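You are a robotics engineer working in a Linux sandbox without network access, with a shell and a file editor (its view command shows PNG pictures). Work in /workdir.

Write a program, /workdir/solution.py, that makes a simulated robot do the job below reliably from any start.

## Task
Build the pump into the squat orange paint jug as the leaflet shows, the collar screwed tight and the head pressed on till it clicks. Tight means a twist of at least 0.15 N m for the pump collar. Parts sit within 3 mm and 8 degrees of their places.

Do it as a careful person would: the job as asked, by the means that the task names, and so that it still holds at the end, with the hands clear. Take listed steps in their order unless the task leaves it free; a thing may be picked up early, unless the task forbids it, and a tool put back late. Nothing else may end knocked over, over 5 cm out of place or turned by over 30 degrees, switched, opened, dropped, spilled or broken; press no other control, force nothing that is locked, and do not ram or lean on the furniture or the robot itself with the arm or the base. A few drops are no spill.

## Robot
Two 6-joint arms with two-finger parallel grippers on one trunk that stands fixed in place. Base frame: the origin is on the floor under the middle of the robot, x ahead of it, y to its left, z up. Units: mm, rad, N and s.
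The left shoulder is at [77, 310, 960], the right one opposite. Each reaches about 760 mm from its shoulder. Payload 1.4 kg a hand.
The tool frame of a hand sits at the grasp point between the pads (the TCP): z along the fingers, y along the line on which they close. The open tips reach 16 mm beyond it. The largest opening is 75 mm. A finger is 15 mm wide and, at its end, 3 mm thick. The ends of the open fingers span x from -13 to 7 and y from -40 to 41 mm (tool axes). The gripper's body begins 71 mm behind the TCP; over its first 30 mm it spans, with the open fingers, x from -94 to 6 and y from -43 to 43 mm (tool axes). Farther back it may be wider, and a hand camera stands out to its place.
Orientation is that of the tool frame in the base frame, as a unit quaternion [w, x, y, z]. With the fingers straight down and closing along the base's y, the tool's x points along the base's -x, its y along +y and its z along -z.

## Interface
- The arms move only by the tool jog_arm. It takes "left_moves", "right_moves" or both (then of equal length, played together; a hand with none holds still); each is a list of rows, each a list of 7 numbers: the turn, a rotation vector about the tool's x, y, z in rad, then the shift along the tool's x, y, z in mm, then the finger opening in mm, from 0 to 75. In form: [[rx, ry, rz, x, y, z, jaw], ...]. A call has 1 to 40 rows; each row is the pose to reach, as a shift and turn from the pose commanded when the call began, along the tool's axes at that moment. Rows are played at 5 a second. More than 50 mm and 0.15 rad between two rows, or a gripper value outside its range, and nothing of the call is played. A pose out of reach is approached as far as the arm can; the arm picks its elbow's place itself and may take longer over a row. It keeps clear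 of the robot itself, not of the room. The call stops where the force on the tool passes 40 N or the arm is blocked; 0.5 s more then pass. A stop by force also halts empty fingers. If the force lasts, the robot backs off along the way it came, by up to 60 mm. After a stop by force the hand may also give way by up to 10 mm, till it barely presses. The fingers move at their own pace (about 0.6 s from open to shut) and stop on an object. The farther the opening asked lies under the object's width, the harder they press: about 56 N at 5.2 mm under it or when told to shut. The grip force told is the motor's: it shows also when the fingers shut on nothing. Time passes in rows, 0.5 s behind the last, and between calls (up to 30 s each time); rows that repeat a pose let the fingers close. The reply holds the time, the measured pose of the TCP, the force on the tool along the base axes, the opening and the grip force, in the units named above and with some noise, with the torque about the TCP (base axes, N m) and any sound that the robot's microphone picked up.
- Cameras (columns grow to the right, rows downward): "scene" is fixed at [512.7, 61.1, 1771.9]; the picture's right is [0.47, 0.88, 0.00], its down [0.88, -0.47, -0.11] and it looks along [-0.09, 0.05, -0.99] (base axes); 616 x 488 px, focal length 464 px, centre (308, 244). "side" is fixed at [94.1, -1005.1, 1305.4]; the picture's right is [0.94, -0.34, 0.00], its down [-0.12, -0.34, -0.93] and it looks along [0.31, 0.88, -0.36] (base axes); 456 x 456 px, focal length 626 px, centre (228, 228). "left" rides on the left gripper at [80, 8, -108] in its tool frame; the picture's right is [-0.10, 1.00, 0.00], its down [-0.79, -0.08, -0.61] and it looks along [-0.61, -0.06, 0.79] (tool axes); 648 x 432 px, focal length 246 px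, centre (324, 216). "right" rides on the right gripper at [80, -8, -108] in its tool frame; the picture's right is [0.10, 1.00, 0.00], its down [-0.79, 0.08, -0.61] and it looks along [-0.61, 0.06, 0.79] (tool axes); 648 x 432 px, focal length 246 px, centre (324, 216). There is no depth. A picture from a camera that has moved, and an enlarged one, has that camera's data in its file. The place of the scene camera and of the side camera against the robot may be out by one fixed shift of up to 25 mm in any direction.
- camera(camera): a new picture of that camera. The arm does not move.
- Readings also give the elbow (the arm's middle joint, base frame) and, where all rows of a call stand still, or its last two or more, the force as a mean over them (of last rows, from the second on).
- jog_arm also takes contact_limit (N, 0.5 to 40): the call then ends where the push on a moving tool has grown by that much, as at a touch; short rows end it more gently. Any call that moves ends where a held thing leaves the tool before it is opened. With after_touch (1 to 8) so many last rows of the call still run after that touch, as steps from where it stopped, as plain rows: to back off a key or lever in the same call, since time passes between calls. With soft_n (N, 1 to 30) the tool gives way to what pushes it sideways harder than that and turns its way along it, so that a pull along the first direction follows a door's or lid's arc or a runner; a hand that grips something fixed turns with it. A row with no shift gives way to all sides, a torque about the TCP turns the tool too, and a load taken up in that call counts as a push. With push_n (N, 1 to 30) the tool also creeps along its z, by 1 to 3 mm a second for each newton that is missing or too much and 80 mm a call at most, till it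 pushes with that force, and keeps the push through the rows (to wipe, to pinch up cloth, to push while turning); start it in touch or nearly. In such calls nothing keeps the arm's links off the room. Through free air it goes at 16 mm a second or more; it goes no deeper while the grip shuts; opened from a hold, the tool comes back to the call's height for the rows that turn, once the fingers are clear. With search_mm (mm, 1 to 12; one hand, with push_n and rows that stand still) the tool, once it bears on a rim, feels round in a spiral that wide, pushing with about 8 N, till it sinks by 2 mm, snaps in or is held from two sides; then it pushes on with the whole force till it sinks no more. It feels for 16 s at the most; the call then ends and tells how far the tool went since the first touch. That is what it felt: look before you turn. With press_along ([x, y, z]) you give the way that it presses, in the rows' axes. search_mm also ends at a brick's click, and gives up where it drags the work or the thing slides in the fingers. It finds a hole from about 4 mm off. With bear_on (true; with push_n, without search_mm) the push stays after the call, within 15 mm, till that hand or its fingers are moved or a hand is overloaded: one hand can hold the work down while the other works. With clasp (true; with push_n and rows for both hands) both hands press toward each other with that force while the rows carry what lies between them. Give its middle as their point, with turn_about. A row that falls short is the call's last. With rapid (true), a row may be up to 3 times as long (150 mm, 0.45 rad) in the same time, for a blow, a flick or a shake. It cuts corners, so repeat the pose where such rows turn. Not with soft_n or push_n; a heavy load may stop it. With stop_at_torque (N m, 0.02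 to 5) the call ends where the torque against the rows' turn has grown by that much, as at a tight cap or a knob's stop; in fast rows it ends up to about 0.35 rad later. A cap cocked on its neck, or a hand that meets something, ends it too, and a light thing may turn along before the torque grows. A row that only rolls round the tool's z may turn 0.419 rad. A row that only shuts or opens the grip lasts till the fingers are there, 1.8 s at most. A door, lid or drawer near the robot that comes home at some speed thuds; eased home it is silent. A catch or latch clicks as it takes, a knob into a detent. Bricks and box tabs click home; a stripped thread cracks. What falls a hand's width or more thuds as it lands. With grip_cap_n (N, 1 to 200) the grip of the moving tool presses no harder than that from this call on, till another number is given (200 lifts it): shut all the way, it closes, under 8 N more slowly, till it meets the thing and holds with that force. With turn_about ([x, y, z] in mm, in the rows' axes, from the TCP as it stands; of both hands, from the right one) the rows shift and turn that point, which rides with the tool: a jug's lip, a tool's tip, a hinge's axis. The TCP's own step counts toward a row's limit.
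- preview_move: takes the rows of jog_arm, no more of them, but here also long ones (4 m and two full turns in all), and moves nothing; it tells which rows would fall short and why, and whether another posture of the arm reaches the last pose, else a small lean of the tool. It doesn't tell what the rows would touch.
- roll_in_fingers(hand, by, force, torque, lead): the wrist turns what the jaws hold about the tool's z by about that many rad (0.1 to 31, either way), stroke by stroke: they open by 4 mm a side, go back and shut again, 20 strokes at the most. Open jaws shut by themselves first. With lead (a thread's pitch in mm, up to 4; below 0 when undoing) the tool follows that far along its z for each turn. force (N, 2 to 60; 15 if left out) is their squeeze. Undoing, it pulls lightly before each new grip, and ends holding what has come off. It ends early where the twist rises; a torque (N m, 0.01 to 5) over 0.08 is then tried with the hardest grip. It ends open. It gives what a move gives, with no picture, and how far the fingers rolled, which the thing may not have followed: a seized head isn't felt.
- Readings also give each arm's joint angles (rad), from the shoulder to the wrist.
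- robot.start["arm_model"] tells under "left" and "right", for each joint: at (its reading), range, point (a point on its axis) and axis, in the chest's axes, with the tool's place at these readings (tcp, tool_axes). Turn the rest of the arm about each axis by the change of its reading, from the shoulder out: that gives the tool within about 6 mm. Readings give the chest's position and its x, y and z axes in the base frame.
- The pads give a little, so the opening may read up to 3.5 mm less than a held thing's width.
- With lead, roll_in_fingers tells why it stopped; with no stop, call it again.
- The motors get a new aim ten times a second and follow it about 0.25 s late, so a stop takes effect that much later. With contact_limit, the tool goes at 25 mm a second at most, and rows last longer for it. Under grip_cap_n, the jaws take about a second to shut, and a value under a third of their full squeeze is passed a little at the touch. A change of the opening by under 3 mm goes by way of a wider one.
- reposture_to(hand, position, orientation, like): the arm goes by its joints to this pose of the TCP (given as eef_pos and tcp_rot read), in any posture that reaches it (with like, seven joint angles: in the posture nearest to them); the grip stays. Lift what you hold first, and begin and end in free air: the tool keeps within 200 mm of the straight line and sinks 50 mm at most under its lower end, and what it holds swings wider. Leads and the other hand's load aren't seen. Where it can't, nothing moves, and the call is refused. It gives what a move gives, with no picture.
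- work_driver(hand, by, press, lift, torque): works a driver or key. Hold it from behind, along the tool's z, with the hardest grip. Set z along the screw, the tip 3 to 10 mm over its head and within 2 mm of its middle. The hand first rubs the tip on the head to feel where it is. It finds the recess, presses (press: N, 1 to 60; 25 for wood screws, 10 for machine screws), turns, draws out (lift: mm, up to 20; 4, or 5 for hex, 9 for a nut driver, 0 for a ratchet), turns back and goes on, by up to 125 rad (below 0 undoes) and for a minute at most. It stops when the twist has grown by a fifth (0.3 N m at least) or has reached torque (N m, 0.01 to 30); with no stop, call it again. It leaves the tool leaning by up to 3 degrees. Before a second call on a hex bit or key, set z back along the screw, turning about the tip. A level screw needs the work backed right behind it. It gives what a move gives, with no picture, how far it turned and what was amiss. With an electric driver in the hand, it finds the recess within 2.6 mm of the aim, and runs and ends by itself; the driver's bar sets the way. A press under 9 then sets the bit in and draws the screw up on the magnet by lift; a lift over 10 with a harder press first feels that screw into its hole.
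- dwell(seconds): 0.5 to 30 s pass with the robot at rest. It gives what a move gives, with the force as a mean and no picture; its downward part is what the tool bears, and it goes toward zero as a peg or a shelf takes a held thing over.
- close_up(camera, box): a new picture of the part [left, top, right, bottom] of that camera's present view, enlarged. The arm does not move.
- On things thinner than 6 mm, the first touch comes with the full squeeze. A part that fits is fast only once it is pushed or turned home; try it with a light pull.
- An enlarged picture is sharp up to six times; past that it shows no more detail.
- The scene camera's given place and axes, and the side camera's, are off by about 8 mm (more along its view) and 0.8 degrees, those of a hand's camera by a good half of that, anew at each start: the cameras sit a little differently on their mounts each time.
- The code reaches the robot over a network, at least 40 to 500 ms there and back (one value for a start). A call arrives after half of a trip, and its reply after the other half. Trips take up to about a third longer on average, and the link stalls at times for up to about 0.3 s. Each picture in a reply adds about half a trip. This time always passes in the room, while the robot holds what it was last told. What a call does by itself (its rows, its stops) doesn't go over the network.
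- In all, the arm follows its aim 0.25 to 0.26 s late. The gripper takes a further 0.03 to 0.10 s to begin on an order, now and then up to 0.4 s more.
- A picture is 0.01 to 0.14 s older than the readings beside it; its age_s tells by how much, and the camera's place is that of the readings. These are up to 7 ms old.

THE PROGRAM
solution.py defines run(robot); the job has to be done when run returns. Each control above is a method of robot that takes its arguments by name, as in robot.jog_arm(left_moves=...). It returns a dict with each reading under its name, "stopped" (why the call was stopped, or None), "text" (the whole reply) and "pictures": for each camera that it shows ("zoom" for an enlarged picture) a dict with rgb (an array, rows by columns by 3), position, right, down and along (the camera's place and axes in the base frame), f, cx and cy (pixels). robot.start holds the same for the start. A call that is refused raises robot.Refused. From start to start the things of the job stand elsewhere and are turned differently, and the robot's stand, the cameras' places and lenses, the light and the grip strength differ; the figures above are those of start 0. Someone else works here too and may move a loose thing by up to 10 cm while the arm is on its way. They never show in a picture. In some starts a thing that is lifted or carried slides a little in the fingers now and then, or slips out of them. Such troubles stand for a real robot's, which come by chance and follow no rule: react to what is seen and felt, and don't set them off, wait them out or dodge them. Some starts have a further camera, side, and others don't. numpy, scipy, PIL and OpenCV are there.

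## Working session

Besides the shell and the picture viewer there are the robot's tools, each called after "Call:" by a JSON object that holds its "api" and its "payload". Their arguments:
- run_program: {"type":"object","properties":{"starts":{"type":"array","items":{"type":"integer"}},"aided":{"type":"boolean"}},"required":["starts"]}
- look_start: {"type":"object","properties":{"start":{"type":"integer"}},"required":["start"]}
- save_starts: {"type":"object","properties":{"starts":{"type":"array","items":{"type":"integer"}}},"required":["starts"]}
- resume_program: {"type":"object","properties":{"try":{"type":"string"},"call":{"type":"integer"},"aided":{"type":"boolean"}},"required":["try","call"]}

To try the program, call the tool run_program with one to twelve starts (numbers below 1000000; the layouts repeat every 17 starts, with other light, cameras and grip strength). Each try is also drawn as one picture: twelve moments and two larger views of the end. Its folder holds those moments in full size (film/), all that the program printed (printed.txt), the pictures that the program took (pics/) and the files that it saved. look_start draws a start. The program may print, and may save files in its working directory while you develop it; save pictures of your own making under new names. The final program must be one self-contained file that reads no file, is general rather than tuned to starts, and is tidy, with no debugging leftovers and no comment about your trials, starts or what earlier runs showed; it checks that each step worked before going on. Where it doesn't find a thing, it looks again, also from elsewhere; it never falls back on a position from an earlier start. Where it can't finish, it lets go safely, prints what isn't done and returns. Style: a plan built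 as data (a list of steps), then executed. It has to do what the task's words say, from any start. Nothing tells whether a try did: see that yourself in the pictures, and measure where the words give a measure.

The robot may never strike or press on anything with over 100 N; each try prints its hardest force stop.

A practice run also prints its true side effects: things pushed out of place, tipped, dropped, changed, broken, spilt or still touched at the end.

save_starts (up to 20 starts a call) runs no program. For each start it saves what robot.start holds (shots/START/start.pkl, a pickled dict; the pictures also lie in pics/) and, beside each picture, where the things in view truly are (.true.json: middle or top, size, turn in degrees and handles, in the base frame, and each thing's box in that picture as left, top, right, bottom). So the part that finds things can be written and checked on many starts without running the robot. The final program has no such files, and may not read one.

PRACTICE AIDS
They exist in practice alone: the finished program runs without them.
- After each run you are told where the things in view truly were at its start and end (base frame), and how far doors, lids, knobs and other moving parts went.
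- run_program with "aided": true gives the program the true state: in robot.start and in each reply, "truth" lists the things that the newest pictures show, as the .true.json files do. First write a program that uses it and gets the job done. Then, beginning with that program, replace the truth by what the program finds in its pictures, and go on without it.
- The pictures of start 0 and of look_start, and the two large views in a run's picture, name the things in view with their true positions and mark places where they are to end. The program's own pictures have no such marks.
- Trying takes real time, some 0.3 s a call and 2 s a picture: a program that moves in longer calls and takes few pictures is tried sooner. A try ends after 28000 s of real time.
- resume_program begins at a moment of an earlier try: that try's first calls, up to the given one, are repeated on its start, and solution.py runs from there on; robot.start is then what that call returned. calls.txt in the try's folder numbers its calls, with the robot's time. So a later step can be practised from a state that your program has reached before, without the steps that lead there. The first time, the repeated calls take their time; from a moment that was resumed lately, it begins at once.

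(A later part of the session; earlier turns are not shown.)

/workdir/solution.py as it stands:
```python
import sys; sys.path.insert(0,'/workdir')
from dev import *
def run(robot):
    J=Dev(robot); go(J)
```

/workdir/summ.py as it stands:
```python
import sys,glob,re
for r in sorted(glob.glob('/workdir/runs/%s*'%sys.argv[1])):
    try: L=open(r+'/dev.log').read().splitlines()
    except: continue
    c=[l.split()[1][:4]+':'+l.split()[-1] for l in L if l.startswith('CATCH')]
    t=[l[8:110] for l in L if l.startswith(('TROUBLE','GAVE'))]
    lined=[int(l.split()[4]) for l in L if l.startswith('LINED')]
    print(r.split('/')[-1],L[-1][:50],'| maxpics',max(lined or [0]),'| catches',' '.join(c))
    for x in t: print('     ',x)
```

Call:
{"api": "run_program", "payload": {"starts": [6000,6001,6002,6003,6004,6005,6006,6007,6008,6009,6010,6022]}}

```text
start 6000: the program ran to its end; ended at 790 s after 364 calls; force stops 0; side effects: none; picture: runs/065_start6000/film.png
truly, at the start (base frame, mm): squat paint jug middle [560.0, -56.0, 807.0], turned -100.0 degrees; pump barrel middle [560.0, 160.0, 820.0], turned -102.0 degrees; valve ball middle [490.0, 99.0, 761.0], turned 168.0 degrees; pump spring middle [544.0, 87.0, 769.0], turned 168.0 degrees; pump piston middle [506.0, 172.0, 787.0], turned 168.0 degrees; dose ring middle [552.0, -155.0, 746.0], turned 154.0 degrees; pump collar middle [406.0, -193.0, 756.0], turned -109.0 degrees; pump head middle [571.0, -256.0, 776.0], turned -12.0 degrees; peg block middle [572.0, -249.0, 758.0], turned -102.0 degrees; drying board middle [528.0, 131.0, 787.0], turned -102.0 degrees
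truly, at the end (base frame, mm): squat paint jug middle [557.0, -56.0, 807.0], turned -111.0 degrees; pump barrel middle [557.0, -56.0, 820.0], turned -141.0 degrees; valve ball middle [557.0, -56.0, 821.0], turned 135.0 degrees; pump spring middle [557.0, -56.0, 848.0], turned 147.0 degrees; pump piston middle [557.0, -57.0, 900.0], turned 82.0 degrees; dose ring middle [556.0, -57.0, 900.0], turned 163.0 degrees; pump collar middle [557.0, -56.0, 877.0], turned 28.0 degrees; pump head middle [532.0, -47.0, 936.0], turned -111.0 degrees; peg block middle [572.0, -249.0, 758.0], turned -102.0 degrees; drying board middle [528.0, 132.0, 787.0], turned -102.0 degrees
SPOUT -68.3 -> -66.5 sd 0.22 label -112.8 off [-0.2  0.8]
SPOUT -113.3 -> -113.6 sd 0.21 label -112.9 off [-0.6  1.2]
finished: calls 364 t 788.0 real 806

start 6001: the program ran to its end; ended at 692 s after 382 calls; force stops 0; side effects: none; picture: runs/065_start6001/film.png
truly, at the start (base frame, mm): squat paint jug middle [612.0, -81.0, 807.0], turned -88.0 degrees; pump barrel middle [500.0, 181.0, 820.0], turned -96.0 degrees; valve ball middle [437.0, 112.0, 761.0], turned 174.0 degrees; pump spring middle [492.0, 106.0, 769.0], turned 174.0 degrees; pump piston middle [445.0, 187.0, 787.0], turned 174.0 degrees; dose ring middle [508.0, -175.0, 746.0], turned -169.0 degrees; pump collar middle [442.0, -209.0, 756.0], turned -73.0 degrees; pump head middle [530.0, -267.0, 776.0], turned -4.0 degrees; drying board middle [471.0, 149.0, 787.0], turned -96.0 degrees; peg block middle [531.0, -261.0, 758.0], turned -94.0 degrees
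truly, at the end (base frame, mm): squat paint jug middle [613.0, -78.0, 807.0], turned -96.0 degrees; pump barrel middle [613.0, -78.0, 820.0], turned -116.0 degrees; valve ball middle [613.0, -78.0, 821.0], turned 145.0 degrees; pump spring middle [614.0, -78.0, 848.0], turned 138.0 degrees; pump piston middle [613.0, -78.0, 900.0], turned 150.0 degrees; dose ring middle [613.0, -78.0, 900.0], turned -170.0 degrees; pump collar middle [613.0, -78.0, 877.0], turned 104.0 degrees; pump head middle [586.0, -74.0, 936.0], turned -97.0 degrees; peg block middle [531.0, -261.0, 758.0], turned -94.0 degrees; drying board middle [472.0, 149.0, 787.0], turned -96.0 degrees
SPOUT -59.5 -> -56.6 sd 0.22 label -95.0 off [ 0.2 -0.1]
SPOUT -96.3 -> -96.1 sd 0.21 label -95.0 off [-0.1  0.3]
finished: calls 382 t 691.1 real 775

start 6002: the program ran to its end; ended at 858 s after 358 calls; force stops 0; side effects: none; picture: runs/065_start6002/film.png
truly, at the start (base frame, mm): squat paint jug middle [604.0, -36.0, 807.0], turned -94.0 degrees; pump barrel middle [486.0, 133.0, 820.0], turned -99.0 degrees; valve ball middle [420.0, 68.0, 761.0], turned 171.0 degrees; pump spring middle [474.0, 59.0, 769.0], turned 171.0 degrees; pump piston middle [432.0, 142.0, 787.0], turned 171.0 degrees; dose ring middle [491.0, -247.0, 746.0], turned -158.0 degrees; pump collar middle [521.0, -177.0, 756.0], turned -89.0 degrees; pump head middle [612.0, -182.0, 776.0], turned 9.0 degrees; drying board middle [456.0, 103.0, 787.0], turned -99.0 degrees; peg block middle [611.0, -176.0, 758.0], turned -81.0 degrees
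truly, at the end (base frame, mm): squat paint jug middle [604.0, -31.0, 807.0], turned -107.0 degrees; pump barrel middle [604.0, -32.0, 820.0], turned -124.0 degrees; valve ball middle [604.0, -32.0, 821.0], turned 137.0 degrees; pump spring middle [604.0, -32.0, 848.0], turned 141.0 degrees; pump piston middle [604.0, -31.0, 900.0], turned 105.0 degrees; dose ring middle [604.0, -31.0, 900.0], turned -166.0 degrees; pump collar middle [604.0, -31.0, 877.0], turned 86.0 degrees; pump head middle [578.0, -23.0, 936.0], turned -108.0 degrees; drying board middle [455.0, 103.0, 787.0], turned -99.0 degrees
SPOUT -39.3 -> -37.4 sd 0.23 label -107.4 off [-0.5  0.1]
SPOUT -108.2 -> -108.2 sd 0.20 label -107.4 off [-1.   0.7]
finished: calls 358 t 856.1 real 869

start 6003: the program ran to its end; ended at 800 s after 399 calls; force stops 0; side effects: none; picture: runs/065_start6003/film.png
truly, at the start (base frame, mm): squat paint jug middle [601.0, -59.0, 807.0], turned -59.0 degrees; pump barrel middle [483.0, 197.0, 820.0], turned -71.0 degrees; valve ball middle [456.0, 108.0, 761.0], turned -161.0 degrees; pump spring middle [508.0, 126.0, 769.0], turned -161.0 degrees; pump piston middle [431.0, 179.0, 787.0], turned -161.0 degrees; dose ring middle [445.0, -314.0, 746.0], turned 158.0 degrees; pump collar middle [460.0, -72.0, 756.0], turned -90.0 degrees; pump head middle [505.0, -241.0, 776.0], turned -6.0 degrees; drying board middle [471.0, 156.0, 787.0], turned -71.0 degrees; peg block middle [505.0, -234.0, 758.0], turned -96.0 degrees
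truly, at the end (base frame, mm): squat paint jug middle [600.0, -51.0, 807.0], turned -76.0 degrees; pump barrel middle [600.0, -52.0, 820.0], turned -118.0 degrees; valve ball middle [600.0, -52.0, 821.0], turned 144.0 degrees; pump spring middle [601.0, -52.0, 848.0], turned 148.0 degrees; pump piston middle [600.0, -51.0, 900.0], turned 131.0 degrees; dose ring middle [600.0, -52.0, 900.0], turned 179.0 degrees; pump collar middle [600.0, -51.0, 877.0], turned 60.0 degrees; pump head middle [574.0, -57.0, 936.0], turned -78.0 degrees; peg block middle [506.0, -234.0, 758.0], turned -96.0 degrees; drying board middle [471.0, 155.0, 787.0], turned -71.0 degrees
SPOUT -61.2 -> -58.3 sd 0.26 label -76.4 off [-0.1  0. ]
SPOUT -77.8 -> -77.6 sd 0.23 label -76.5 off [-0.2  0.1]
finished: calls 399 t 799.3 real 864

start 6004: the program ran to its end; ended at 860 s after 400 calls; force stops 0; side effects: none; picture: runs/065_start6004/film.png
truly, at the start (base frame, mm): squat paint jug middle [601.0, -25.0, 807.0], turned -86.0 degrees; pump barrel middle [474.0, 198.0, 820.0], turned -105.0 degrees; valve ball middle [401.0, 139.0, 761.0], turned 165.0 degrees; pump spring middle [455.0, 125.0, 769.0], turned 165.0 degrees; pump piston middle [421.0, 212.0, 787.0], turned 165.0 degrees; dose ring middle [479.0, -302.0, 746.0], turned -172.0 degrees; pump collar middle [488.0, -181.0, 756.0], turned -82.0 degrees; pump head middle [609.0, -184.0, 776.0], turned 18.0 degrees; drying board middle [441.0, 170.0, 787.0], turned -105.0 degrees
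truly, at the end (base frame, mm): squat paint jug middle [602.0, -15.0, 807.0], turned -104.0 degrees; pump barrel middle [602.0, -15.0, 820.0], turned -156.0 degrees; valve ball middle [602.0, -15.0, 821.0], turned 114.0 degrees; pump spring middle [602.0, -16.0, 848.0], turned 123.0 degrees; pump piston middle [602.0, -14.0, 900.0], turned 9.0 degrees; dose ring middle [602.0, -15.0, 900.0], turned -148.0 degrees; pump collar middle [602.0, -15.0, 877.0], turned 78.0 degrees; pump head middle [575.0, -7.0, 935.0], turned -105.0 degrees; drying board middle [440.0, 171.0, 787.0], turned -104.0 degrees
TROUBLE call 295 pic 110 Trouble('the ring has been moved')
SPOUT -33.9 -> -32.5 sd 0.27 label -102.0 off [ 0.2 -0. ]
SPOUT -107.0 -> -102.9 sd 0.23 label -101.9 off [-1.4  0.3]
finished: calls 400 t 858.1 real 906

start 6005: the program ran to its end; ended at 827 s after 392 calls; force stops 0; side effects: none; picture: runs/065_start6005/film.png
truly, at the start (base frame, mm): squat paint jug middle [595.0, -62.0, 807.0], turned -150.0 degrees; pump barrel middle [581.0, 141.0, 820.0], turned -127.0 degrees; valve ball middle [492.0, 114.0, 761.0], turned 143.0 degrees; pump spring middle [536.0, 81.0, 769.0], turned 143.0 degrees; pump piston middle [538.0, 174.0, 787.0], turned 143.0 degrees; dose ring middle [301.0, -88.0, 746.0], turned 142.0 degrees; pump collar middle [372.0, -30.0, 756.0], turned -159.0 degrees; pump head middle [405.0, -137.0, 776.0], turned -28.0 degrees; peg block middle [408.0, -131.0, 758.0], turned -118.0 degrees; drying board middle [540.0, 128.0, 787.0], turned -127.0 degrees
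truly, at the end (base frame, mm): squat paint jug middle [594.0, -61.0, 807.0], turned -159.0 degrees; pump barrel middle [595.0, -61.0, 820.0], turned -158.0 degrees; valve ball middle [595.0, -61.0, 821.0], turned 121.0 degrees; pump spring middle [594.0, -61.0, 848.0], turned 110.0 degrees; pump piston middle [594.0, -62.0, 900.0], turned 24.0 degrees; dose ring middle [594.0, -61.0, 900.0], turned 70.0 degrees; pump collar middle [594.0, -61.0, 877.0], turned -18.0 degrees; pump head middle [585.0, -37.0, 937.0], turned -158.0 degrees; peg block middle [408.0, -132.0, 758.0], turned -118.0 degrees; drying board middle [540.0, 128.0, 787.0], turned -127.0 degrees
SPOUT -61.3 -> -58.7 sd 0.30 label -158.3 off [0.1 0.2]
SPOUT -158.0 -> -158.5 sd 0.26 label -158.6 off [0.5 0. ]
finished: calls 392 t 825.8 real 853

start 6006: the program ran to its end; ended at 772 s after 373 calls; force stops 0; side effects: none; picture: runs/065_start6006/film.png
truly, at the start (base frame, mm): squat paint jug middle [555.0, -93.0, 807.0], turned -116.0 degrees; pump barrel middle [507.0, 103.0, 820.0], turned -93.0 degrees; valve ball middle [448.0, 32.0, 761.0], turned 177.0 degrees; pump spring middle [503.0, 29.0, 769.0], turned 177.0 degrees; pump piston middle [452.0, 107.0, 787.0], turned 177.0 degrees; dose ring middle [427.0, -298.0, 746.0], turned -175.0 degrees; pump collar middle [437.0, -189.0, 756.0], turned -74.0 degrees; pump head middle [570.0, -241.0, 776.0], turned -18.0 degrees; drying board middle [480.0, 70.0, 787.0], turned -93.0 degrees; peg block middle [572.0, -235.0, 758.0], turned -108.0 degrees
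truly, at the end (base frame, mm): squat paint jug middle [553.0, -93.0, 807.0], turned -127.0 degrees; pump barrel middle [553.0, -93.0, 820.0], turned -131.0 degrees; valve ball middle [553.0, -93.0, 821.0], turned 149.0 degrees; pump spring middle [554.0, -93.0, 848.0], turned 146.0 degrees; pump piston middle [553.0, -93.0, 900.0], turned 79.0 degrees; dose ring middle [553.0, -93.0, 900.0], turned -156.0 degrees; pump collar middle [553.0, -93.0, 877.0], turned 82.0 degrees; pump head middle [532.0, -76.0, 937.0], turned -128.0 degrees; peg block middle [571.0, -235.0, 758.0], turned -107.0 degrees; drying board middle [478.0, 69.0, 787.0], turned -92.0 degrees
TROUBLE call 23 pic 16 Lost('it has lost the jug')
SPOUT -70.6 -> -70.1 sd 0.19 label -127.2 off [ 0.4 -0.1]
SPOUT -129.0 -> -128.5 sd 0.19 label -127.9 off [-0.1  0.1]
finished: calls 373 t 770.9 real 814

start 6007: the program ran to its end; ended at 743 s after 401 calls; force stops 0; side effects: none; picture: runs/065_start6007/film.png
truly, at the start (base frame, mm): squat paint jug middle [599.0, -41.0, 807.0], turned -85.0 degrees; pump barrel middle [482.0, 173.0, 820.0], turned -93.0 degrees; valve ball middle [423.0, 101.0, 761.0], turned 177.0 degrees; pump spring middle [478.0, 98.0, 769.0], turned 177.0 degrees; pump piston middle [427.0, 176.0, 787.0], turned 177.0 degrees; dose ring middle [394.0, -185.0, 746.0], turned -156.0 degrees; pump collar middle [465.0, -59.0, 756.0], turned -100.0 degrees; pump head middle [577.0, -189.0, 776.0], turned -2.0 degrees; drying board middle [455.0, 139.0, 787.0], turned -93.0 degrees; peg block middle [577.0, -182.0, 758.0], turned -92.0 degrees
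truly, at the end (base frame, mm): squat paint jug middle [599.0, -35.0, 807.0], turned -99.0 degrees; pump barrel middle [599.0, -36.0, 820.0], turned -123.0 degrees; valve ball middle [599.0, -36.0, 821.0], turned 30.0 degrees; pump spring middle [600.0, -36.0, 848.0], turned 142.0 degrees; pump piston middle [600.0, -35.0, 900.0], turned 133.0 degrees; dose ring middle [599.0, -36.0, 900.0], turned -109.0 degrees; pump collar middle [599.0, -35.0, 877.0], turned 55.0 degrees; pump head middle [573.0, -31.0, 936.0], turned -100.0 degrees; drying board middle [455.0, 140.0, 787.0], turned -93.0 degrees; peg block middle [576.0, -182.0, 758.0], turned -91.0 degrees
SPOUT -52.7 -> -50.0 sd 0.23 label -98.7 off [-0.2  0.5]
SPOUT -99.9 -> -100.1 sd 0.21 label -98.5 off [0.5 0.3]
finished: calls 401 t 742.6 real 808

start 6008: the program ran to its end; ended at 737 s after 370 calls; force stops 0; side effects: none; picture: runs/065_start6008/film.png
truly, at the start (base frame, mm): squat paint jug middle [556.0, -31.0, 807.0], turned -69.0 degrees; pump barrel middle [542.0, 193.0, 820.0], turned -74.0 degrees; valve ball middle [509.0, 106.0, 761.0], turned -164.0 degrees; pump spring middle [562.0, 121.0, 769.0], turned -164.0 degrees; pump piston middle [489.0, 178.0, 787.0], turned -164.0 degrees; dose ring middle [455.0, -281.0, 746.0], turned -176.0 degrees; pump collar middle [476.0, -218.0, 756.0], turned -109.0 degrees; pump head middle [569.0, -271.0, 776.0], turned 5.0 degrees; peg block middle [569.0, -264.0, 758.0], turned -85.0 degrees
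truly, at the end (base frame, mm): squat paint jug middle [556.0, -28.0, 807.0], turned -76.0 degrees; pump barrel middle [556.0, -28.0, 820.0], turned -97.0 degrees; valve ball middle [556.0, -28.0, 821.0], turned 177.0 degrees; pump spring middle [555.0, -28.0, 848.0], turned 143.0 degrees; pump piston middle [556.0, -28.0, 900.0], turned 154.0 degrees; dose ring middle [556.0, -28.0, 900.0], turned -148.0 degrees; pump collar middle [556.0, -28.0, 877.0], turned 74.0 degrees; pump head middle [530.0, -34.0, 936.0], turned -77.0 degrees; peg block middle [568.0, -264.0, 758.0], turned -85.0 degrees; drying board middle [526.0, 153.0, 787.0], turned -74.0 degrees
SPOUT -59.6 -> -57.9 sd 0.22 label -76.5 off [-0.1 -0.1]
SPOUT -77.9 -> -77.6 sd 0.21 label -76.7 off [-0.6  0.5]
finished: calls 370 t 735.9 real 744

start 6009: the program ran to its end; ended at 814 s after 360 calls; force stops 0; side effects: none; picture: runs/065_start6009/film.png
truly, at the start (base frame, mm): squat paint jug middle [538.0, -79.0, 807.0], turned -73.0 degrees; pump barrel middle [578.0, 125.0, 820.0], turned -114.0 degrees; valve ball middle [497.0, 80.0, 761.0], turned 156.0 degrees; pump spring middle [547.0, 57.0, 769.0], turned 156.0 degrees; pump piston middle [528.0, 148.0, 787.0], turned 156.0 degrees; dose ring middle [389.0, -267.0, 746.0], turned 167.0 degrees; pump collar middle [405.0, -188.0, 756.0], turned -80.0 degrees; pump head middle [521.0, -277.0, 776.0], turned 6.0 degrees; drying board middle [541.0, 104.0, 787.0], turned -114.0 degrees; peg block middle [521.0, -270.0, 758.0], turned -84.0 degrees
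truly, at the end (base frame, mm): squat paint jug middle [537.0, -79.0, 807.0], turned -84.0 degrees; pump barrel middle [537.0, -79.0, 820.0], turned -153.0 degrees; valve ball middle [537.0, -79.0, 821.0], turned 138.0 degrees; pump spring middle [538.0, -80.0, 848.0], turned 136.0 degrees; pump piston middle [538.0, -79.0, 900.0], turned 105.0 degrees; dose ring middle [537.0, -79.0, 900.0], turned 136.0 degrees; pump collar middle [537.0, -79.0, 877.0], turned 108.0 degrees; pump head middle [511.0, -81.0, 936.0], turned -86.0 degrees; peg block middle [520.0, -270.0, 758.0], turned -84.0 degrees; drying board middle [538.0, 106.0, 787.0], turned -112.0 degrees
SPOUT -66.8 -> -64.9 sd 0.22 label -84.5 off [ 0.1 -0. ]
SPOUT -85.5 -> -85.8 sd 0.22 label -84.4 off [ 0.1 -0.2]
finished: calls 360 t 812.3 real 852

start 6010: the program ran to its end; ended at 842 s after 399 calls; force stops 0; side effects: none; picture: runs/065_start6010/film.png
truly, at the start (base frame, mm): squat paint jug middle [555.0, -52.0, 807.0], turned -105.0 degrees; pump barrel middle [532.0, 157.0, 820.0], turned -111.0 degrees; valve ball middle [454.0, 106.0, 761.0], turned 159.0 degrees; pump spring middle [506.0, 87.0, 769.0], turned 159.0 degrees; pump piston middle [481.0, 176.0, 787.0], turned 159.0 degrees; dose ring middle [440.0, -313.0, 746.0], turned 143.0 degrees; pump collar middle [432.0, -140.0, 756.0], turned -95.0 degrees; pump head middle [580.0, -219.0, 776.0], turned -15.0 degrees
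truly, at the end (base frame, mm): squat paint jug middle [555.0, -52.0, 807.0], turned -111.0 degrees; pump barrel middle [556.0, -52.0, 820.0], turned -128.0 degrees; valve ball middle [556.0, -52.0, 821.0], turned -23.0 degrees; pump spring middle [556.0, -52.0, 848.0], turned 141.0 degrees; pump piston middle [556.0, -52.0, 900.0], turned 91.0 degrees; dose ring middle [555.0, -52.0, 900.0], turned 173.0 degrees; pump collar middle [555.0, -52.0, 877.0], turned 79.0 degrees; pump head middle [531.0, -42.0, 936.0], turned -112.0 degrees; drying board middle [496.0, 133.0, 787.0], turned -110.0 degrees; peg block middle [582.0, -212.0, 758.0], turned -105.0 degrees
SPOUT -61.4 -> -60.1 sd 0.27 label -109.2 off [ 0.1 -0.2]
SPOUT -109.9 -> -110.3 sd 0.23 label -109.5 off [-0.1  0.4]
finished: calls 399 t 840.4 real 858

start 6022: the program ran to its end; ended at 718 s after 376 calls; force stops 0; side effects: none; picture: runs/065_start6022/film.png
truly, at the start (base frame, mm): squat paint jug middle [595.0, -62.0, 807.0], turned -150.0 degrees; pump barrel middle [581.0, 141.0, 820.0], turned -127.0 degrees; valve ball middle [492.0, 114.0, 761.0], turned 143.0 degrees; pump spring middle [536.0, 81.0, 769.0], turned 143.0 degrees; pump piston middle [538.0, 174.0, 787.0], turned 143.0 degrees; dose ring middle [301.0, -88.0, 746.0], turned 142.0 degrees; pump collar middle [372.0, -30.0, 756.0], turned -159.0 degrees; pump head middle [405.0, -137.0, 776.0], turned -28.0 degrees; peg block middle [408.0, -131.0, 758.0], turned -118.0 degrees; drying board middle [540.0, 128.0, 787.0], turned -127.0 degrees
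truly, at the end (base frame, mm): squat paint jug middle [593.0, -58.0, 807.0], turned -162.0 degrees; pump barrel middle [592.0, -58.0, 820.0], turned -153.0 degrees; valve ball middle [592.0, -58.0, 821.0], turned 127.0 degrees; pump spring middle [592.0, -57.0, 848.0], turned 107.0 degrees; pump piston middle [592.0, -57.0, 900.0], turned 18.0 degrees; dose ring middle [593.0, -58.0, 900.0], turned 68.0 degrees; pump collar middle [593.0, -58.0, 877.0], turned -21.0 degrees; pump head middle [583.0, -32.0, 936.0], turned -160.0 degrees; peg block middle [409.0, -130.0, 758.0], turned -118.0 degrees; drying board middle [538.0, 129.0, 787.0], turned -127.0 degrees
SPOUT -64.2 -> -62.2 sd 0.29 label -161.3 off [0.1 0.5]
SPOUT -163.1 -> -159.7 sd 0.25 label -161.5 off [-0.3  1.2]
finished: calls 376 t 717.6 real 766
```

```bash
cd /workdir; cp pump.py solution.py; cp pump.py pump_065.py; python3 summ.py 065; python3 - <<'E'
import glob,re,numpy as np,collections
np.set_printoptions(precision=1,suppress=True)
D=collections.defaultdict(list)
for r in sorted(glob.glob('runs/065*')):
    for l in open(r+'/dev.log'):
        v=[np.array(x.split(),float) for x in re.findall(r'\[([^\]]*)\]',l)] if l.startswith(('SLIDE','HOLD')) else 0
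        if l.startswith('SLIDE'): a,b=v
        if l.startswith('HOLD'):
            e=[np.linalg.norm(a-v[0]),np.linalg.norm(b-v[0])]; D[l.split()[1]].append(e)
            if max(e)>2.8: print(r[-4:],l.split()[1],a,b,v[0])
for k,e in D.items(): print(k,np.mean(e,0),np.max(e,0))
E
for r in runs/065*; do sed -n '/===== 3/,/===== 4/p' $r/dev.log | grep -E "jaws|bear" | tail -2 | cut -c1-130 | tr '\n' ' '; echo; done
```

```text
065_start6000 finished: calls 364 t 788.0 real 806 | maxpics 12 | catches 
065_start6001 finished: calls 382 t 691.1 real 775 | maxpics 6 | catches barr:52.6 barr:59.3 coll:136.2
065_start6002 finished: calls 358 t 856.1 real 869 | maxpics 4 | catches 
065_start6003 finished: calls 399 t 799.3 real 864 | maxpics 6 | catches spri:147.2 coll:132.9
065_start6004 finished: calls 400 t 858.1 real 906 | maxpics 6 | catches coll:137.4
      call 295 pic 110 Trouble('the ring has been moved')
065_start6005 finished: calls 392 t 825.8 real 853 | maxpics 4 | catches coll:133.4
065_start6006 finished: calls 373 t 770.9 real 814 | maxpics 6 | catches coll:132.7 head:206.0
      call 23 pic 16 Lost('it has lost the jug')
065_start6007 finished: calls 401 t 742.6 real 808 | maxpics 6 | catches barr:52.7 coll:137.0
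065_start6008 finished: calls 370 t 735.9 real 744 | maxpics 5 | catches 
065_start6009 finished: calls 360 t 812.3 real 852 | maxpics 6 | catches 
065_start6010 finished: calls 399 t 840.4 real 858 | maxpics 6 | catches coll:133.0 ring:193.4
065_start6022 finished: calls 376 t 717.6 real 766 | maxpics 9 | catches 
6002 ring [ 0.3 -0.  11.3] [ 2.1  0.3 11.6] [ 3.6  0.6 11.4]
barrel [1.  1.2] [2.  2.5]
ball [0.8 0.6] [1.5 1. ]
spring [0.9 0.6] [2.5 1.3]
piston [0.9 1. ] [1.8 2.5]
collar [0.7 0.7] [1.2 1.1]
ring [1.2 1.1] [3.4 2. ]
head [0.7 0.5] [1.6 1.1]
  #108 bear r 5 push 0 asked [ 0.7 -0.5 -7.6] err [-0.6  0.   1.1] F [1.9 0.  0.5] T10 [0.  0.3 0.3] w 18.5   #109 jaws r 32.6 -> 32.7 F [3.2 1.1 0.5] grip 0.0 
  #123 bear r 5 push 0 asked [  0.1  -0.9 -10.3] err [-0.   0.9  0.7] F [-0.6 -0.7  2.3] T10 [-0.5  0.4  0.3] w 18.6   #124 jaws r 32.6 -> 32.9 F [-1.4 -0.9  0.2] grip 0.1 
  #105 bear r 5 push 0 asked [-0.   1.  -7.4] err [-0.3 -0.4  2. ] F [3.7 1.1 0.2] T10 [-0.3  0.4  0.1] w 18.4   #106 jaws r 32.6 -> 32.8 F [3.1 0.7 0.5] grip 0.2 
  #122 bear r 5 push 0 asked [ -0.3   0.5 -10.5] err [ 0.3 -0.6  1. ] F [0.6 0.5 1.5] T10 [-0.6  0.3  0.1] w 18.2   #123 jaws r 32.6 -> 33.1 F [-1.   0.9  0.3] grip 0.1 
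  #108 bear l 5 push 0 asked [ 0.6 -0.1 -8.5] err [-0.4 -0.1  2.6] F [ 1.5 -1.7  0.5] T10 [-0.1  0.5  0.1] w 18.3   #109 jaws l 32.6 -> 33.0 F [ 1.5 -0.1 -0.3] grip 0.0 
  #124 bear r 4 push 0 asked [ 1.4  0.7 -6.2] err [ 0.5 -0.8  0.9] F [0.  0.2 0.8] T10 [ 0.   0.2 -0.3] w 18.2   #125 jaws r 32.6 -> 32.3 F [1.  0.9 1.1] grip 0.1 
  #106 bear r 5 push 0 asked [ 1.   0.1 -9.7] err [-1. -0.  1.] F [-0.5  0.3  1.5] T10 [-0.1  0.   0.2] w 18.3   #107 jaws r 32.6 -> 32.1 F [-0.4 -1.   0.8] grip 0.0 
  #137 bear r 5 push 0 asked [ 0.6 -0.6 -7.8] err [-1.1  0.9  0.1] F [ 2.7  0.7 -0.9] T10 [0.1 0.3 0.3] w 18.9   #138 jaws r 32.6 -> 32.7 F [ 0.6 -0.3  0.6] grip 0.0 
  #110 bear l 5 push 0 asked [ 0.4  0.1 -8.5] err [-0.3  1.5 -1.3] F [ 2.  -1.  -0.6] T10 [ 0.2  0.3 -0.1] w 18.1   #111 jaws l 32.6 -> 33.3 F [ 1.6 -1.3 -0.8] grip 0.1 
  #119 bear r 4 push 0 asked [ 0.8  0.9 -5.6] err [-1.2  0.9 -0.1] F [ 1.6 -0.5 -0.9] T10 [ 0.3  0.5 -0.3] w 18.4   #120 jaws r 32.6 -> 32.7 F [ 2.2  0.9 -0.6] grip 0.0 
  #119 bear l 5 push 0 asked [-1.  -0.4 -8.9] err [-0.5  0.2  0.3] F [ 3.  -2.2 -0.1] T10 [ 0.1  0.4 -0.6] w 18.0   #120 jaws l 32.6 -> 33.2 F [ 1.9 -1.1 -0.7] grip 0.1 
  #105 bear r 5 push 0 asked [-0.   0.3 -7.6] err [ 0.5 -0.7  0.3] F [3.  2.  0.4] T10 [-0.2  0.3  0.1] w 18.0   #106 jaws r 32.6 -> 32.9 F [3.6 1.8 0.2] grip 0.1 
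```

```bash
cd /workdir; cmp solution.py pump.py && echo same; diff pump_062.py solution.py; head -22 solution.py; grep -nE "open\(|pickle|truth|print\(|import |workdir" solution.py; python3 -m pyflakes solution.py 2>&1 | head -3; awk 'length>120' solution.py | wc -l
```

```text
same
1515c1515
< SPRING = Part("spring", 18.6, 33.2, 32, 15, (Gate("barrel", 137.2, 0, 1),), 130.5, 91, None)
---
> SPRING = Part("spring", 18.6, 33.2, 28, 15, (Gate("barrel", 137.2, 0, 1),), 134.5, 91, None)
1750c1750,1752
<             self.settle(arm, goal, 0.7 * gate.within, 2.0, tip)
---
>             if not self.settle(arm, goal, 0.7 * gate.within, 2.0, tip) and arm.tool.point()[2] > goal[2, 3] + 2.5:
>                 self.lift_off(arm, gate)
>                 self.follow_slide(part, arm)
1758a1761,1774
>     def follow_slide(self, part, arm):
>         """Looks how far a carried part has slid down in the fingers, in steps of one coil of the spring."""
>         held, frames = arm.held, [arm.held, *arm.fingers]
>         view = self.picture(arm.camera, held.point(part.grip - min(part.height / 2, 25)), 42)
>         before = after = self.belief.copy()
>         best = 0.6
>         for coils in (0, 1, 2, 3, -1):
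>             self.belief.restore(before)
>             held.T = held.T @ pose(-UP * 3.3 * coils)
>             share = self.belief.refine(view, frames, self.belief.seek(view, frames))[held][1]
>             if share > best + 0.03 and self.loads_in_hand():
>                 best, after = share, self.belief.copy()
>         self.belief.restore(after)
> 
1769a1786
>         self.follow_slide(part, arm)
"""Builds the pump into the paint jug.

The outlines of the known shapes are matched to the pictures, which keeps one estimate of where the things, the hands
and the cameras truly are. One hand works while the other looks on. PLAN, at the end, lists the steps.
"""

from contextlib import suppress
from dataclasses import dataclass, replace

import cv2
import numpy as np
from scipy.spatial import ConvexHull
from scipy.spatial.distance import cdist
from scipy.spatial.transform import Rotation

UP = np.array([0.0, 0.0, 1.0])


# ---------------------------------------------------------------- rigid motions

def rot(vector):
    return cv2.Rodrigues(np.asarray(vector, float).reshape(3, 1))[0]
7:from contextlib import suppress
8:from dataclasses import dataclass, replace
10:import cv2
11:import numpy as np
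12:from scipy.spatial import ConvexHull
13:from scipy.spatial.distance import cdist
14:from scipy.spatial.transform import Rotation
2171:            print("Stopped because %s. Not done: %s." % (trouble, "; ".join(title for title, *_ in PLAN[index:])))
2173:    print("The pump is built into the jug.")
python3.13: No module named pyflakes
0
```

Call:
{"api": "run_program", "payload": {"starts": [7000,7001,7002,7003,7004,7005,7006,7007,7008,7009,7010,7011]}}

```text
start 7000: the program ran to its end; ended at 782 s after 439 calls; force stops 0; side effects: none; picture: runs/066_start7000/film.png
truly, at the start (base frame, mm): squat paint jug middle [575.0, -28.0, 807.0], turned -98.0 degrees; pump barrel middle [498.0, 205.0, 820.0], turned -68.0 degrees; valve ball middle [474.0, 115.0, 761.0], turned -158.0 degrees; pump spring middle [525.0, 135.0, 769.0], turned -158.0 degrees; pump piston middle [447.0, 184.0, 787.0], turned -158.0 degrees; dose ring middle [381.0, -277.0, 746.0], turned 177.0 degrees; pump collar middle [452.0, -71.0, 756.0], turned -125.0 degrees; pump head middle [526.0, -218.0, 776.0], turned -34.0 degrees; peg block middle [530.0, -212.0, 758.0], turned -124.0 degrees
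truly, at the end (base frame, mm): squat paint jug middle [593.0, 50.0, 807.0], turned -109.0 degrees; pump barrel middle [593.0, 50.0, 820.0], turned -103.0 degrees; valve ball middle [593.0, 50.0, 821.0], turned -156.0 degrees; pump spring middle [593.0, 50.0, 848.0], turned 138.0 degrees; pump piston middle [593.0, 50.0, 900.0], turned 98.0 degrees; dose ring middle [593.0, 50.0, 900.0], turned -124.0 degrees; pump collar middle [593.0, 50.0, 877.0], turned 45.0 degrees; pump head middle [568.0, 60.0, 936.0], turned -110.0 degrees; drying board middle [487.0, 163.0, 787.0], turned -68.0 degrees; peg block middle [529.0, -212.0, 758.0], turned -123.0 degrees
The pump is built into the jug.

start 7001: the program ran to its end; ended at 663 s after 366 calls; force stops 0; side effects: none; picture: runs/066_start7001/film.png
truly, at the start (base frame, mm): squat paint jug middle [542.0, -64.0, 807.0], turned -104.0 degrees; pump barrel middle [516.0, 200.0, 820.0], turned -91.0 degrees; valve ball middle [460.0, 125.0, 761.0], turned 179.0 degrees; pump spring middle [515.0, 125.0, 769.0], turned 179.0 degrees; pump piston middle [461.0, 200.0, 787.0], turned 179.0 degrees; dose ring middle [505.0, -167.0, 746.0], turned 159.0 degrees; pump collar middle [410.0, -207.0, 756.0], turned -62.0 degrees; pump head middle [524.0, -274.0, 776.0], turned -38.0 degrees; peg block middle [528.0, -269.0, 758.0], turned -128.0 degrees; drying board middle [491.0, 165.0, 787.0], turned -91.0 degrees
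truly, at the end (base frame, mm): squat paint jug middle [543.0, -60.0, 807.0], turned -116.0 degrees; pump barrel middle [543.0, -59.0, 820.0], turned -133.0 degrees; valve ball middle [543.0, -59.0, 821.0], turned 157.0 degrees; pump spring middle [542.0, -58.0, 848.0], turned 136.0 degrees; pump piston middle [543.0, -59.0, 900.0], turned 106.0 degrees; dose ring middle [542.0, -60.0, 900.0], turned 167.0 degrees; pump collar middle [543.0, -60.0, 877.0], turned 106.0 degrees; pump head middle [518.0, -48.0, 936.0], turned -116.0 degrees; drying board middle [490.0, 166.0, 787.0], turned -90.0 degrees; peg block middle [527.0, -270.0, 758.0], turned -128.0 degrees
The pump is built into the jug.

start 7002: the program ran to its end; ended at 755 s after 403 calls; force stops 0; side effects: none; picture: runs/066_start7002/film.png
truly, at the start (base frame, mm): squat paint jug middle [549.0, -79.0, 807.0], turned -124.0 degrees; pump barrel middle [576.0, 180.0, 820.0], turned -84.0 degrees; valve ball middle [529.0, 99.0, 761.0], turned -174.0 degrees; pump spring middle [584.0, 105.0, 769.0], turned -174.0 degrees; pump piston middle [522.0, 174.0, 787.0], turned -174.0 degrees; dose ring middle [434.0, -277.0, 746.0], turned 178.0 degrees; pump collar middle [429.0, -157.0, 756.0], turned -100.0 degrees; pump head middle [512.0, -261.0, 776.0], turned 15.0 degrees; peg block middle [510.0, -254.0, 758.0], turned -75.0 degrees
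truly, at the end (base frame, mm): squat paint jug middle [546.0, -77.0, 807.0], turned -137.0 degrees; pump barrel middle [546.0, -77.0, 820.0], turned -126.0 degrees; valve ball middle [546.0, -77.0, 821.0], turned 179.0 degrees; pump spring middle [546.0, -77.0, 848.0], turned 118.0 degrees; pump piston middle [546.0, -77.0, 900.0], turned 63.0 degrees; dose ring middle [546.0, -77.0, 900.0], turned -151.0 degrees; pump collar middle [546.0, -77.0, 877.0], turned 66.0 degrees; pump head middle [528.0, -57.0, 936.0], turned -138.0 degrees; peg block middle [510.0, -254.0, 758.0], turned -75.0 degrees; drying board middle [554.0, 143.0, 787.0], turned -83.0 degrees
The pump is built into the jug.

start 7003: the program ran to its end; ended at 935 s after 419 calls; force stops 0; side effects: none; picture: runs/066_start7003/film.png
truly, at the start (base frame, mm): squat paint jug middle [560.0, -56.0, 807.0], turned -100.0 degrees; pump barrel middle [560.0, 160.0, 820.0], turned -102.0 degrees; valve ball middle [490.0, 99.0, 761.0], turned 168.0 degrees; pump spring middle [544.0, 87.0, 769.0], turned 168.0 degrees; pump piston middle [506.0, 172.0, 787.0], turned 168.0 degrees; dose ring middle [552.0, -155.0, 746.0], turned 154.0 degrees; pump collar middle [406.0, -193.0, 756.0], turned -109.0 degrees; pump head middle [571.0, -256.0, 776.0], turned -12.0 degrees; drying board middle [528.0, 131.0, 787.0], turned -102.0 degrees
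truly, at the end (base frame, mm): squat paint jug middle [557.0, -56.0, 807.0], turned -112.0 degrees; pump barrel middle [557.0, -56.0, 820.0], turned -145.0 degrees; valve ball middle [557.0, -56.0, 821.0], turned 138.0 degrees; pump spring middle [558.0, -56.0, 848.0], turned 137.0 degrees; pump piston middle [557.0, -56.0, 900.0], turned 78.0 degrees; dose ring middle [557.0, -56.0, 900.0], turned 154.0 degrees; pump collar middle [557.0, -56.0, 877.0], turned 17.0 degrees; pump head middle [532.0, -45.0, 937.0], turned -114.0 degrees; peg block middle [571.0, -250.0, 758.0], turned -101.0 degrees; drying board middle [527.0, 132.0, 787.0], turned -102.0 degrees
The pump is built into the jug.

start 7004: the program ran to its end; ended at 758 s after 393 calls; force stops 0; side effects: none; picture: runs/066_start7004/film.png
truly, at the start (base frame, mm): squat paint jug middle [612.0, -81.0, 807.0], turned -88.0 degrees; pump barrel middle [500.0, 181.0, 820.0], turned -96.0 degrees; valve ball middle [437.0, 112.0, 761.0], turned 174.0 degrees; pump spring middle [492.0, 106.0, 769.0], turned 174.0 degrees; pump piston middle [445.0, 187.0, 787.0], turned 174.0 degrees; dose ring middle [508.0, -175.0, 746.0], turned -169.0 degrees; pump collar middle [442.0, -209.0, 756.0], turned -73.0 degrees; pump head middle [530.0, -267.0, 776.0], turned -4.0 degrees; drying board middle [471.0, 149.0, 787.0], turned -96.0 degrees; peg block middle [531.0, -261.0, 758.0], turned -94.0 degrees
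truly, at the end (base frame, mm): squat paint jug middle [612.0, -78.0, 807.0], turned -105.0 degrees; pump barrel middle [613.0, -79.0, 820.0], turned -134.0 degrees; valve ball middle [613.0, -79.0, 821.0], turned 153.0 degrees; pump spring middle [613.0, -79.0, 848.0], turned 131.0 degrees; pump piston middle [612.0, -78.0, 900.0], turned 129.0 degrees; dose ring middle [612.0, -78.0, 900.0], turned -169.0 degrees; pump collar middle [612.0, -78.0, 877.0], turned 89.0 degrees; pump head middle [587.0, -71.0, 936.0], turned -106.0 degrees; peg block middle [531.0, -260.0, 758.0], turned -94.0 degrees; drying board middle [470.0, 149.0, 787.0], turned -96.0 degrees
The pump is built into the jug.

start 7005: the program ran to its end; ended at 731 s after 379 calls; force stops 0; side effects: none; picture: runs/066_start7005/film.png
truly, at the start (base frame, mm): squat paint jug middle [604.0, -36.0, 807.0], turned -94.0 degrees; pump barrel middle [486.0, 133.0, 820.0], turned -99.0 degrees; valve ball middle [420.0, 68.0, 761.0], turned 171.0 degrees; pump spring middle [474.0, 59.0, 769.0], turned 171.0 degrees; pump piston middle [432.0, 142.0, 787.0], turned 171.0 degrees; dose ring middle [491.0, -247.0, 746.0], turned -158.0 degrees; pump collar middle [521.0, -177.0, 756.0], turned -89.0 degrees; pump head middle [612.0, -182.0, 776.0], turned 9.0 degrees; drying board middle [456.0, 103.0, 787.0], turned -99.0 degrees; peg block middle [611.0, -176.0, 758.0], turned -81.0 degrees
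truly, at the end (base frame, mm): squat paint jug middle [603.0, -34.0, 807.0], turned -103.0 degrees; pump barrel middle [602.0, -35.0, 820.0], turned -122.0 degrees; valve ball middle [602.0, -35.0, 821.0], turned 155.0 degrees; pump spring middle [603.0, -35.0, 848.0], turned 149.0 degrees; pump piston middle [602.0, -34.0, 900.0], turned 120.0 degrees; dose ring middle [603.0, -34.0, 900.0], turned -139.0 degrees; pump collar middle [603.0, -34.0, 877.0], turned 90.0 degrees; pump head middle [576.0, -27.0, 936.0], turned -105.0 degrees; drying board middle [456.0, 103.0, 787.0], turned -99.0 degrees
The pump is built into the jug.

start 7006: the program ran to its end; ended at 694 s after 381 calls; force stops 0; side effects: none; picture: runs/066_start7006/film.png
truly, at the start (base frame, mm): squat paint jug middle [601.0, -59.0, 807.0], turned -59.0 degrees; pump barrel middle [483.0, 197.0, 820.0], turned -71.0 degrees; valve ball middle [456.0, 108.0, 761.0], turned -161.0 degrees; pump spring middle [508.0, 126.0, 769.0], turned -161.0 degrees; pump piston middle [431.0, 179.0, 787.0], turned -161.0 degrees; dose ring middle [445.0, -314.0, 746.0], turned 158.0 degrees; pump collar middle [460.0, -72.0, 756.0], turned -90.0 degrees; pump head middle [505.0, -240.0, 776.0], turned -6.0 degrees; peg block middle [506.0, -234.0, 758.0], turned -96.0 degrees; drying board middle [471.0, 156.0, 787.0], turned -71.0 degrees
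truly, at the end (base frame, mm): squat paint jug middle [600.0, -51.0, 807.0], turned -74.0 degrees; pump barrel middle [600.0, -51.0, 820.0], turned -117.0 degrees; valve ball middle [600.0, -51.0, 821.0], turned 5.0 degrees; pump spring middle [600.0, -51.0, 848.0], turned 163.0 degrees; pump piston middle [599.0, -51.0, 900.0], turned 116.0 degrees; dose ring middle [600.0, -51.0, 900.0], turned 166.0 degrees; pump collar middle [600.0, -51.0, 877.0], turned 56.0 degrees; pump head middle [573.0, -58.0, 937.0], turned -75.0 degrees; peg block middle [505.0, -233.0, 758.0], turned -95.0 degrees; drying board middle [470.0, 159.0, 787.0], turned -71.0 degrees
The pump is built into the jug.

start 7007: the program ran to its end; ended at 961 s after 411 calls; force stops 0; side effects: none; picture: runs/066_start7007/film.png
truly, at the start (base frame, mm): squat paint jug middle [601.0, -25.0, 807.0], turned -86.0 degrees; pump barrel middle [474.0, 198.0, 820.0], turned -105.0 degrees; valve ball middle [401.0, 139.0, 761.0], turned 165.0 degrees; pump spring middle [455.0, 125.0, 769.0], turned 165.0 degrees; pump piston middle [421.0, 212.0, 787.0], turned 165.0 degrees; dose ring middle [479.0, -302.0, 746.0], turned -172.0 degrees; pump collar middle [488.0, -181.0, 756.0], turned -82.0 degrees; pump head middle [609.0, -184.0, 776.0], turned 18.0 degrees; drying board middle [441.0, 170.0, 787.0], turned -105.0 degrees
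truly, at the end (base frame, mm): squat paint jug middle [599.0, -21.0, 807.0], turned -101.0 degrees; pump barrel middle [598.0, -21.0, 820.0], turned -118.0 degrees; valve ball middle [598.0, -21.0, 821.0], turned 93.0 degrees; pump spring middle [598.0, -21.0, 848.0], turned 127.0 degrees; pump piston middle [599.0, -21.0, 900.0], turned 29.0 degrees; dose ring middle [599.0, -21.0, 900.0], turned -146.0 degrees; pump collar middle [599.0, -21.0, 877.0], turned 82.0 degrees; pump head middle [572.0, -15.0, 936.0], turned -102.0 degrees; drying board middle [440.0, 171.0, 787.0], turned -104.0 degrees
The pump is built into the jug.

start 7008: the program ran to its end; ended at 812 s after 373 calls; force stops 0; side effects: none; picture: runs/066_start7008/film.png
truly, at the start (base frame, mm): squat paint jug middle [595.0, -62.0, 807.0], turned -150.0 degrees; pump barrel middle [581.0, 141.0, 820.0], turned -127.0 degrees; valve ball middle [492.0, 114.0, 761.0], turned 143.0 degrees; pump spring middle [536.0, 81.0, 769.0], turned 143.0 degrees; pump piston middle [538.0, 174.0, 787.0], turned 143.0 degrees; dose ring middle [301.0, -88.0, 746.0], turned 142.0 degrees; pump collar middle [372.0, -30.0, 756.0], turned -159.0 degrees; pump head middle [405.0, -137.0, 776.0], turned -28.0 degrees; peg block middle [408.0, -131.0, 758.0], turned -118.0 degrees; drying board middle [540.0, 128.0, 787.0], turned -127.0 degrees
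truly, at the end (base frame, mm): squat paint jug middle [593.0, -58.0, 807.0], turned -159.0 degrees; pump barrel middle [594.0, -58.0, 820.0], turned -149.0 degrees; valve ball middle [594.0, -58.0, 821.0], turned 101.0 degrees; pump spring middle [593.0, -58.0, 848.0], turned 118.0 degrees; pump piston middle [593.0, -59.0, 900.0], turned 42.0 degrees; dose ring middle [593.0, -58.0, 900.0], turned 74.0 degrees; pump collar middle [593.0, -58.0, 877.0], turned -18.0 degrees; pump head middle [584.0, -34.0, 936.0], turned -159.0 degrees; peg block middle [408.0, -131.0, 758.0], turned -118.0 degrees; drying board middle [539.0, 129.0, 787.0], turned -126.0 degrees
The pump is built into the jug.

start 7009: the program ran to its end; ended at 641 s after 343 calls; force stops 0; side effects: none; picture: runs/066_start7009/film.png
truly, at the start (base frame, mm): squat paint jug middle [555.0, -93.0, 807.0], turned -116.0 degrees; pump barrel middle [507.0, 103.0, 820.0], turned -93.0 degrees; valve ball middle [448.0, 32.0, 761.0], turned 177.0 degrees; pump spring middle [503.0, 29.0, 769.0], turned 177.0 degrees; pump piston middle [452.0, 107.0, 787.0], turned 177.0 degrees; dose ring middle [427.0, -298.0, 746.0], turned -175.0 degrees; pump collar middle [437.0, -189.0, 756.0], turned -74.0 degrees; pump head middle [570.0, -241.0, 776.0], turned -18.0 degrees; drying board middle [480.0, 70.0, 787.0], turned -93.0 degrees; peg block middle [572.0, -235.0, 758.0], turned -108.0 degrees
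truly, at the end (base frame, mm): squat paint jug middle [550.0, -94.0, 807.0], turned -131.0 degrees; pump barrel middle [549.0, -94.0, 820.0], turned -134.0 degrees; valve ball middle [549.0, -94.0, 821.0], turned 142.0 degrees; pump spring middle [550.0, -94.0, 848.0], turned 140.0 degrees; pump piston middle [550.0, -93.0, 900.0], turned 74.0 degrees; dose ring middle [550.0, -93.0, 900.0], turned -155.0 degrees; pump collar middle [550.0, -94.0, 877.0], turned 82.0 degrees; pump head middle [530.0, -75.0, 936.0], turned -132.0 degrees; peg block middle [570.0, -235.0, 758.0], turned -106.0 degrees; drying board middle [479.0, 69.0, 787.0], turned -92.0 degrees
The pump is built into the jug.

start 7010: the program ran to its end; ended at 856 s after 372 calls; force stops 0; side effects: none; picture: runs/066_start7010/film.png
truly, at the start (base frame, mm): squat paint jug middle [599.0, -41.0, 807.0], turned -85.0 degrees; pump barrel middle [482.0, 173.0, 820.0], turned -93.0 degrees; valve ball middle [423.0, 101.0, 761.0], turned 177.0 degrees; pump spring middle [478.0, 98.0, 769.0], turned 177.0 degrees; pump piston middle [427.0, 176.0, 787.0], turned 177.0 degrees; dose ring middle [394.0, -185.0, 746.0], turned -156.0 degrees; pump collar middle [465.0, -59.0, 756.0], turned -100.0 degrees; pump head middle [577.0, -189.0, 776.0], turned -2.0 degrees; drying board middle [455.0, 139.0, 787.0], turned -93.0 degrees; peg block middle [577.0, -182.0, 758.0], turned -92.0 degrees
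truly, at the end (base frame, mm): squat paint jug middle [598.0, -37.0, 807.0], turned -99.0 degrees; pump barrel middle [597.0, -38.0, 820.0], turned -125.0 degrees; valve ball middle [597.0, -38.0, 821.0], turned -153.0 degrees; pump spring middle [598.0, -38.0, 848.0], turned 144.0 degrees; pump piston middle [598.0, -38.0, 900.0], turned 134.0 degrees; dose ring middle [597.0, -37.0, 900.0], turned -108.0 degrees; pump collar middle [598.0, -37.0, 877.0], turned 56.0 degrees; pump head middle [571.0, -33.0, 936.0], turned -100.0 degrees; drying board middle [455.0, 140.0, 787.0], turned -93.0 degrees; peg block middle [576.0, -182.0, 758.0], turned -91.0 degrees
The pump is built into the jug.

start 7011: the program ran to its end; ended at 701 s after 373 calls; force stops 0; side effects: none; picture: runs/066_start7011/film.png
truly, at the start (base frame, mm): squat paint jug middle [556.0, -30.0, 807.0], turned -69.0 degrees; pump barrel middle [541.0, 193.0, 820.0], turned -74.0 degrees; valve ball middle [509.0, 106.0, 761.0], turned -164.0 degrees; pump spring middle [562.0, 121.0, 769.0], turned -164.0 degrees; pump piston middle [489.0, 178.0, 787.0], turned -164.0 degrees; dose ring middle [455.0, -281.0, 746.0], turned -176.0 degrees; pump collar middle [476.0, -218.0, 756.0], turned -109.0 degrees; pump head middle [570.0, -271.0, 776.0], turned 5.0 degrees; drying board middle [527.0, 153.0, 787.0], turned -74.0 degrees; peg block middle [569.0, -264.0, 758.0], turned -85.0 degrees
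truly, at the end (base frame, mm): squat paint jug middle [555.0, -27.0, 807.0], turned -82.0 degrees; pump barrel middle [555.0, -26.0, 820.0], turned -104.0 degrees; valve ball middle [555.0, -26.0, 821.0], turned 172.0 degrees; pump spring middle [554.0, -26.0, 848.0], turned 135.0 degrees; pump piston middle [555.0, -26.0, 900.0], turned 135.0 degrees; dose ring middle [555.0, -27.0, 900.0], turned -146.0 degrees; pump collar middle [555.0, -27.0, 877.0], turned 64.0 degrees; pump head middle [529.0, -29.0, 936.0], turned -84.0 degrees; peg block middle [568.0, -264.0, 758.0], turned -84.0 degrees; drying board middle [526.0, 154.0, 787.0], turned -74.0 degrees
The pump is built into the jug.
```

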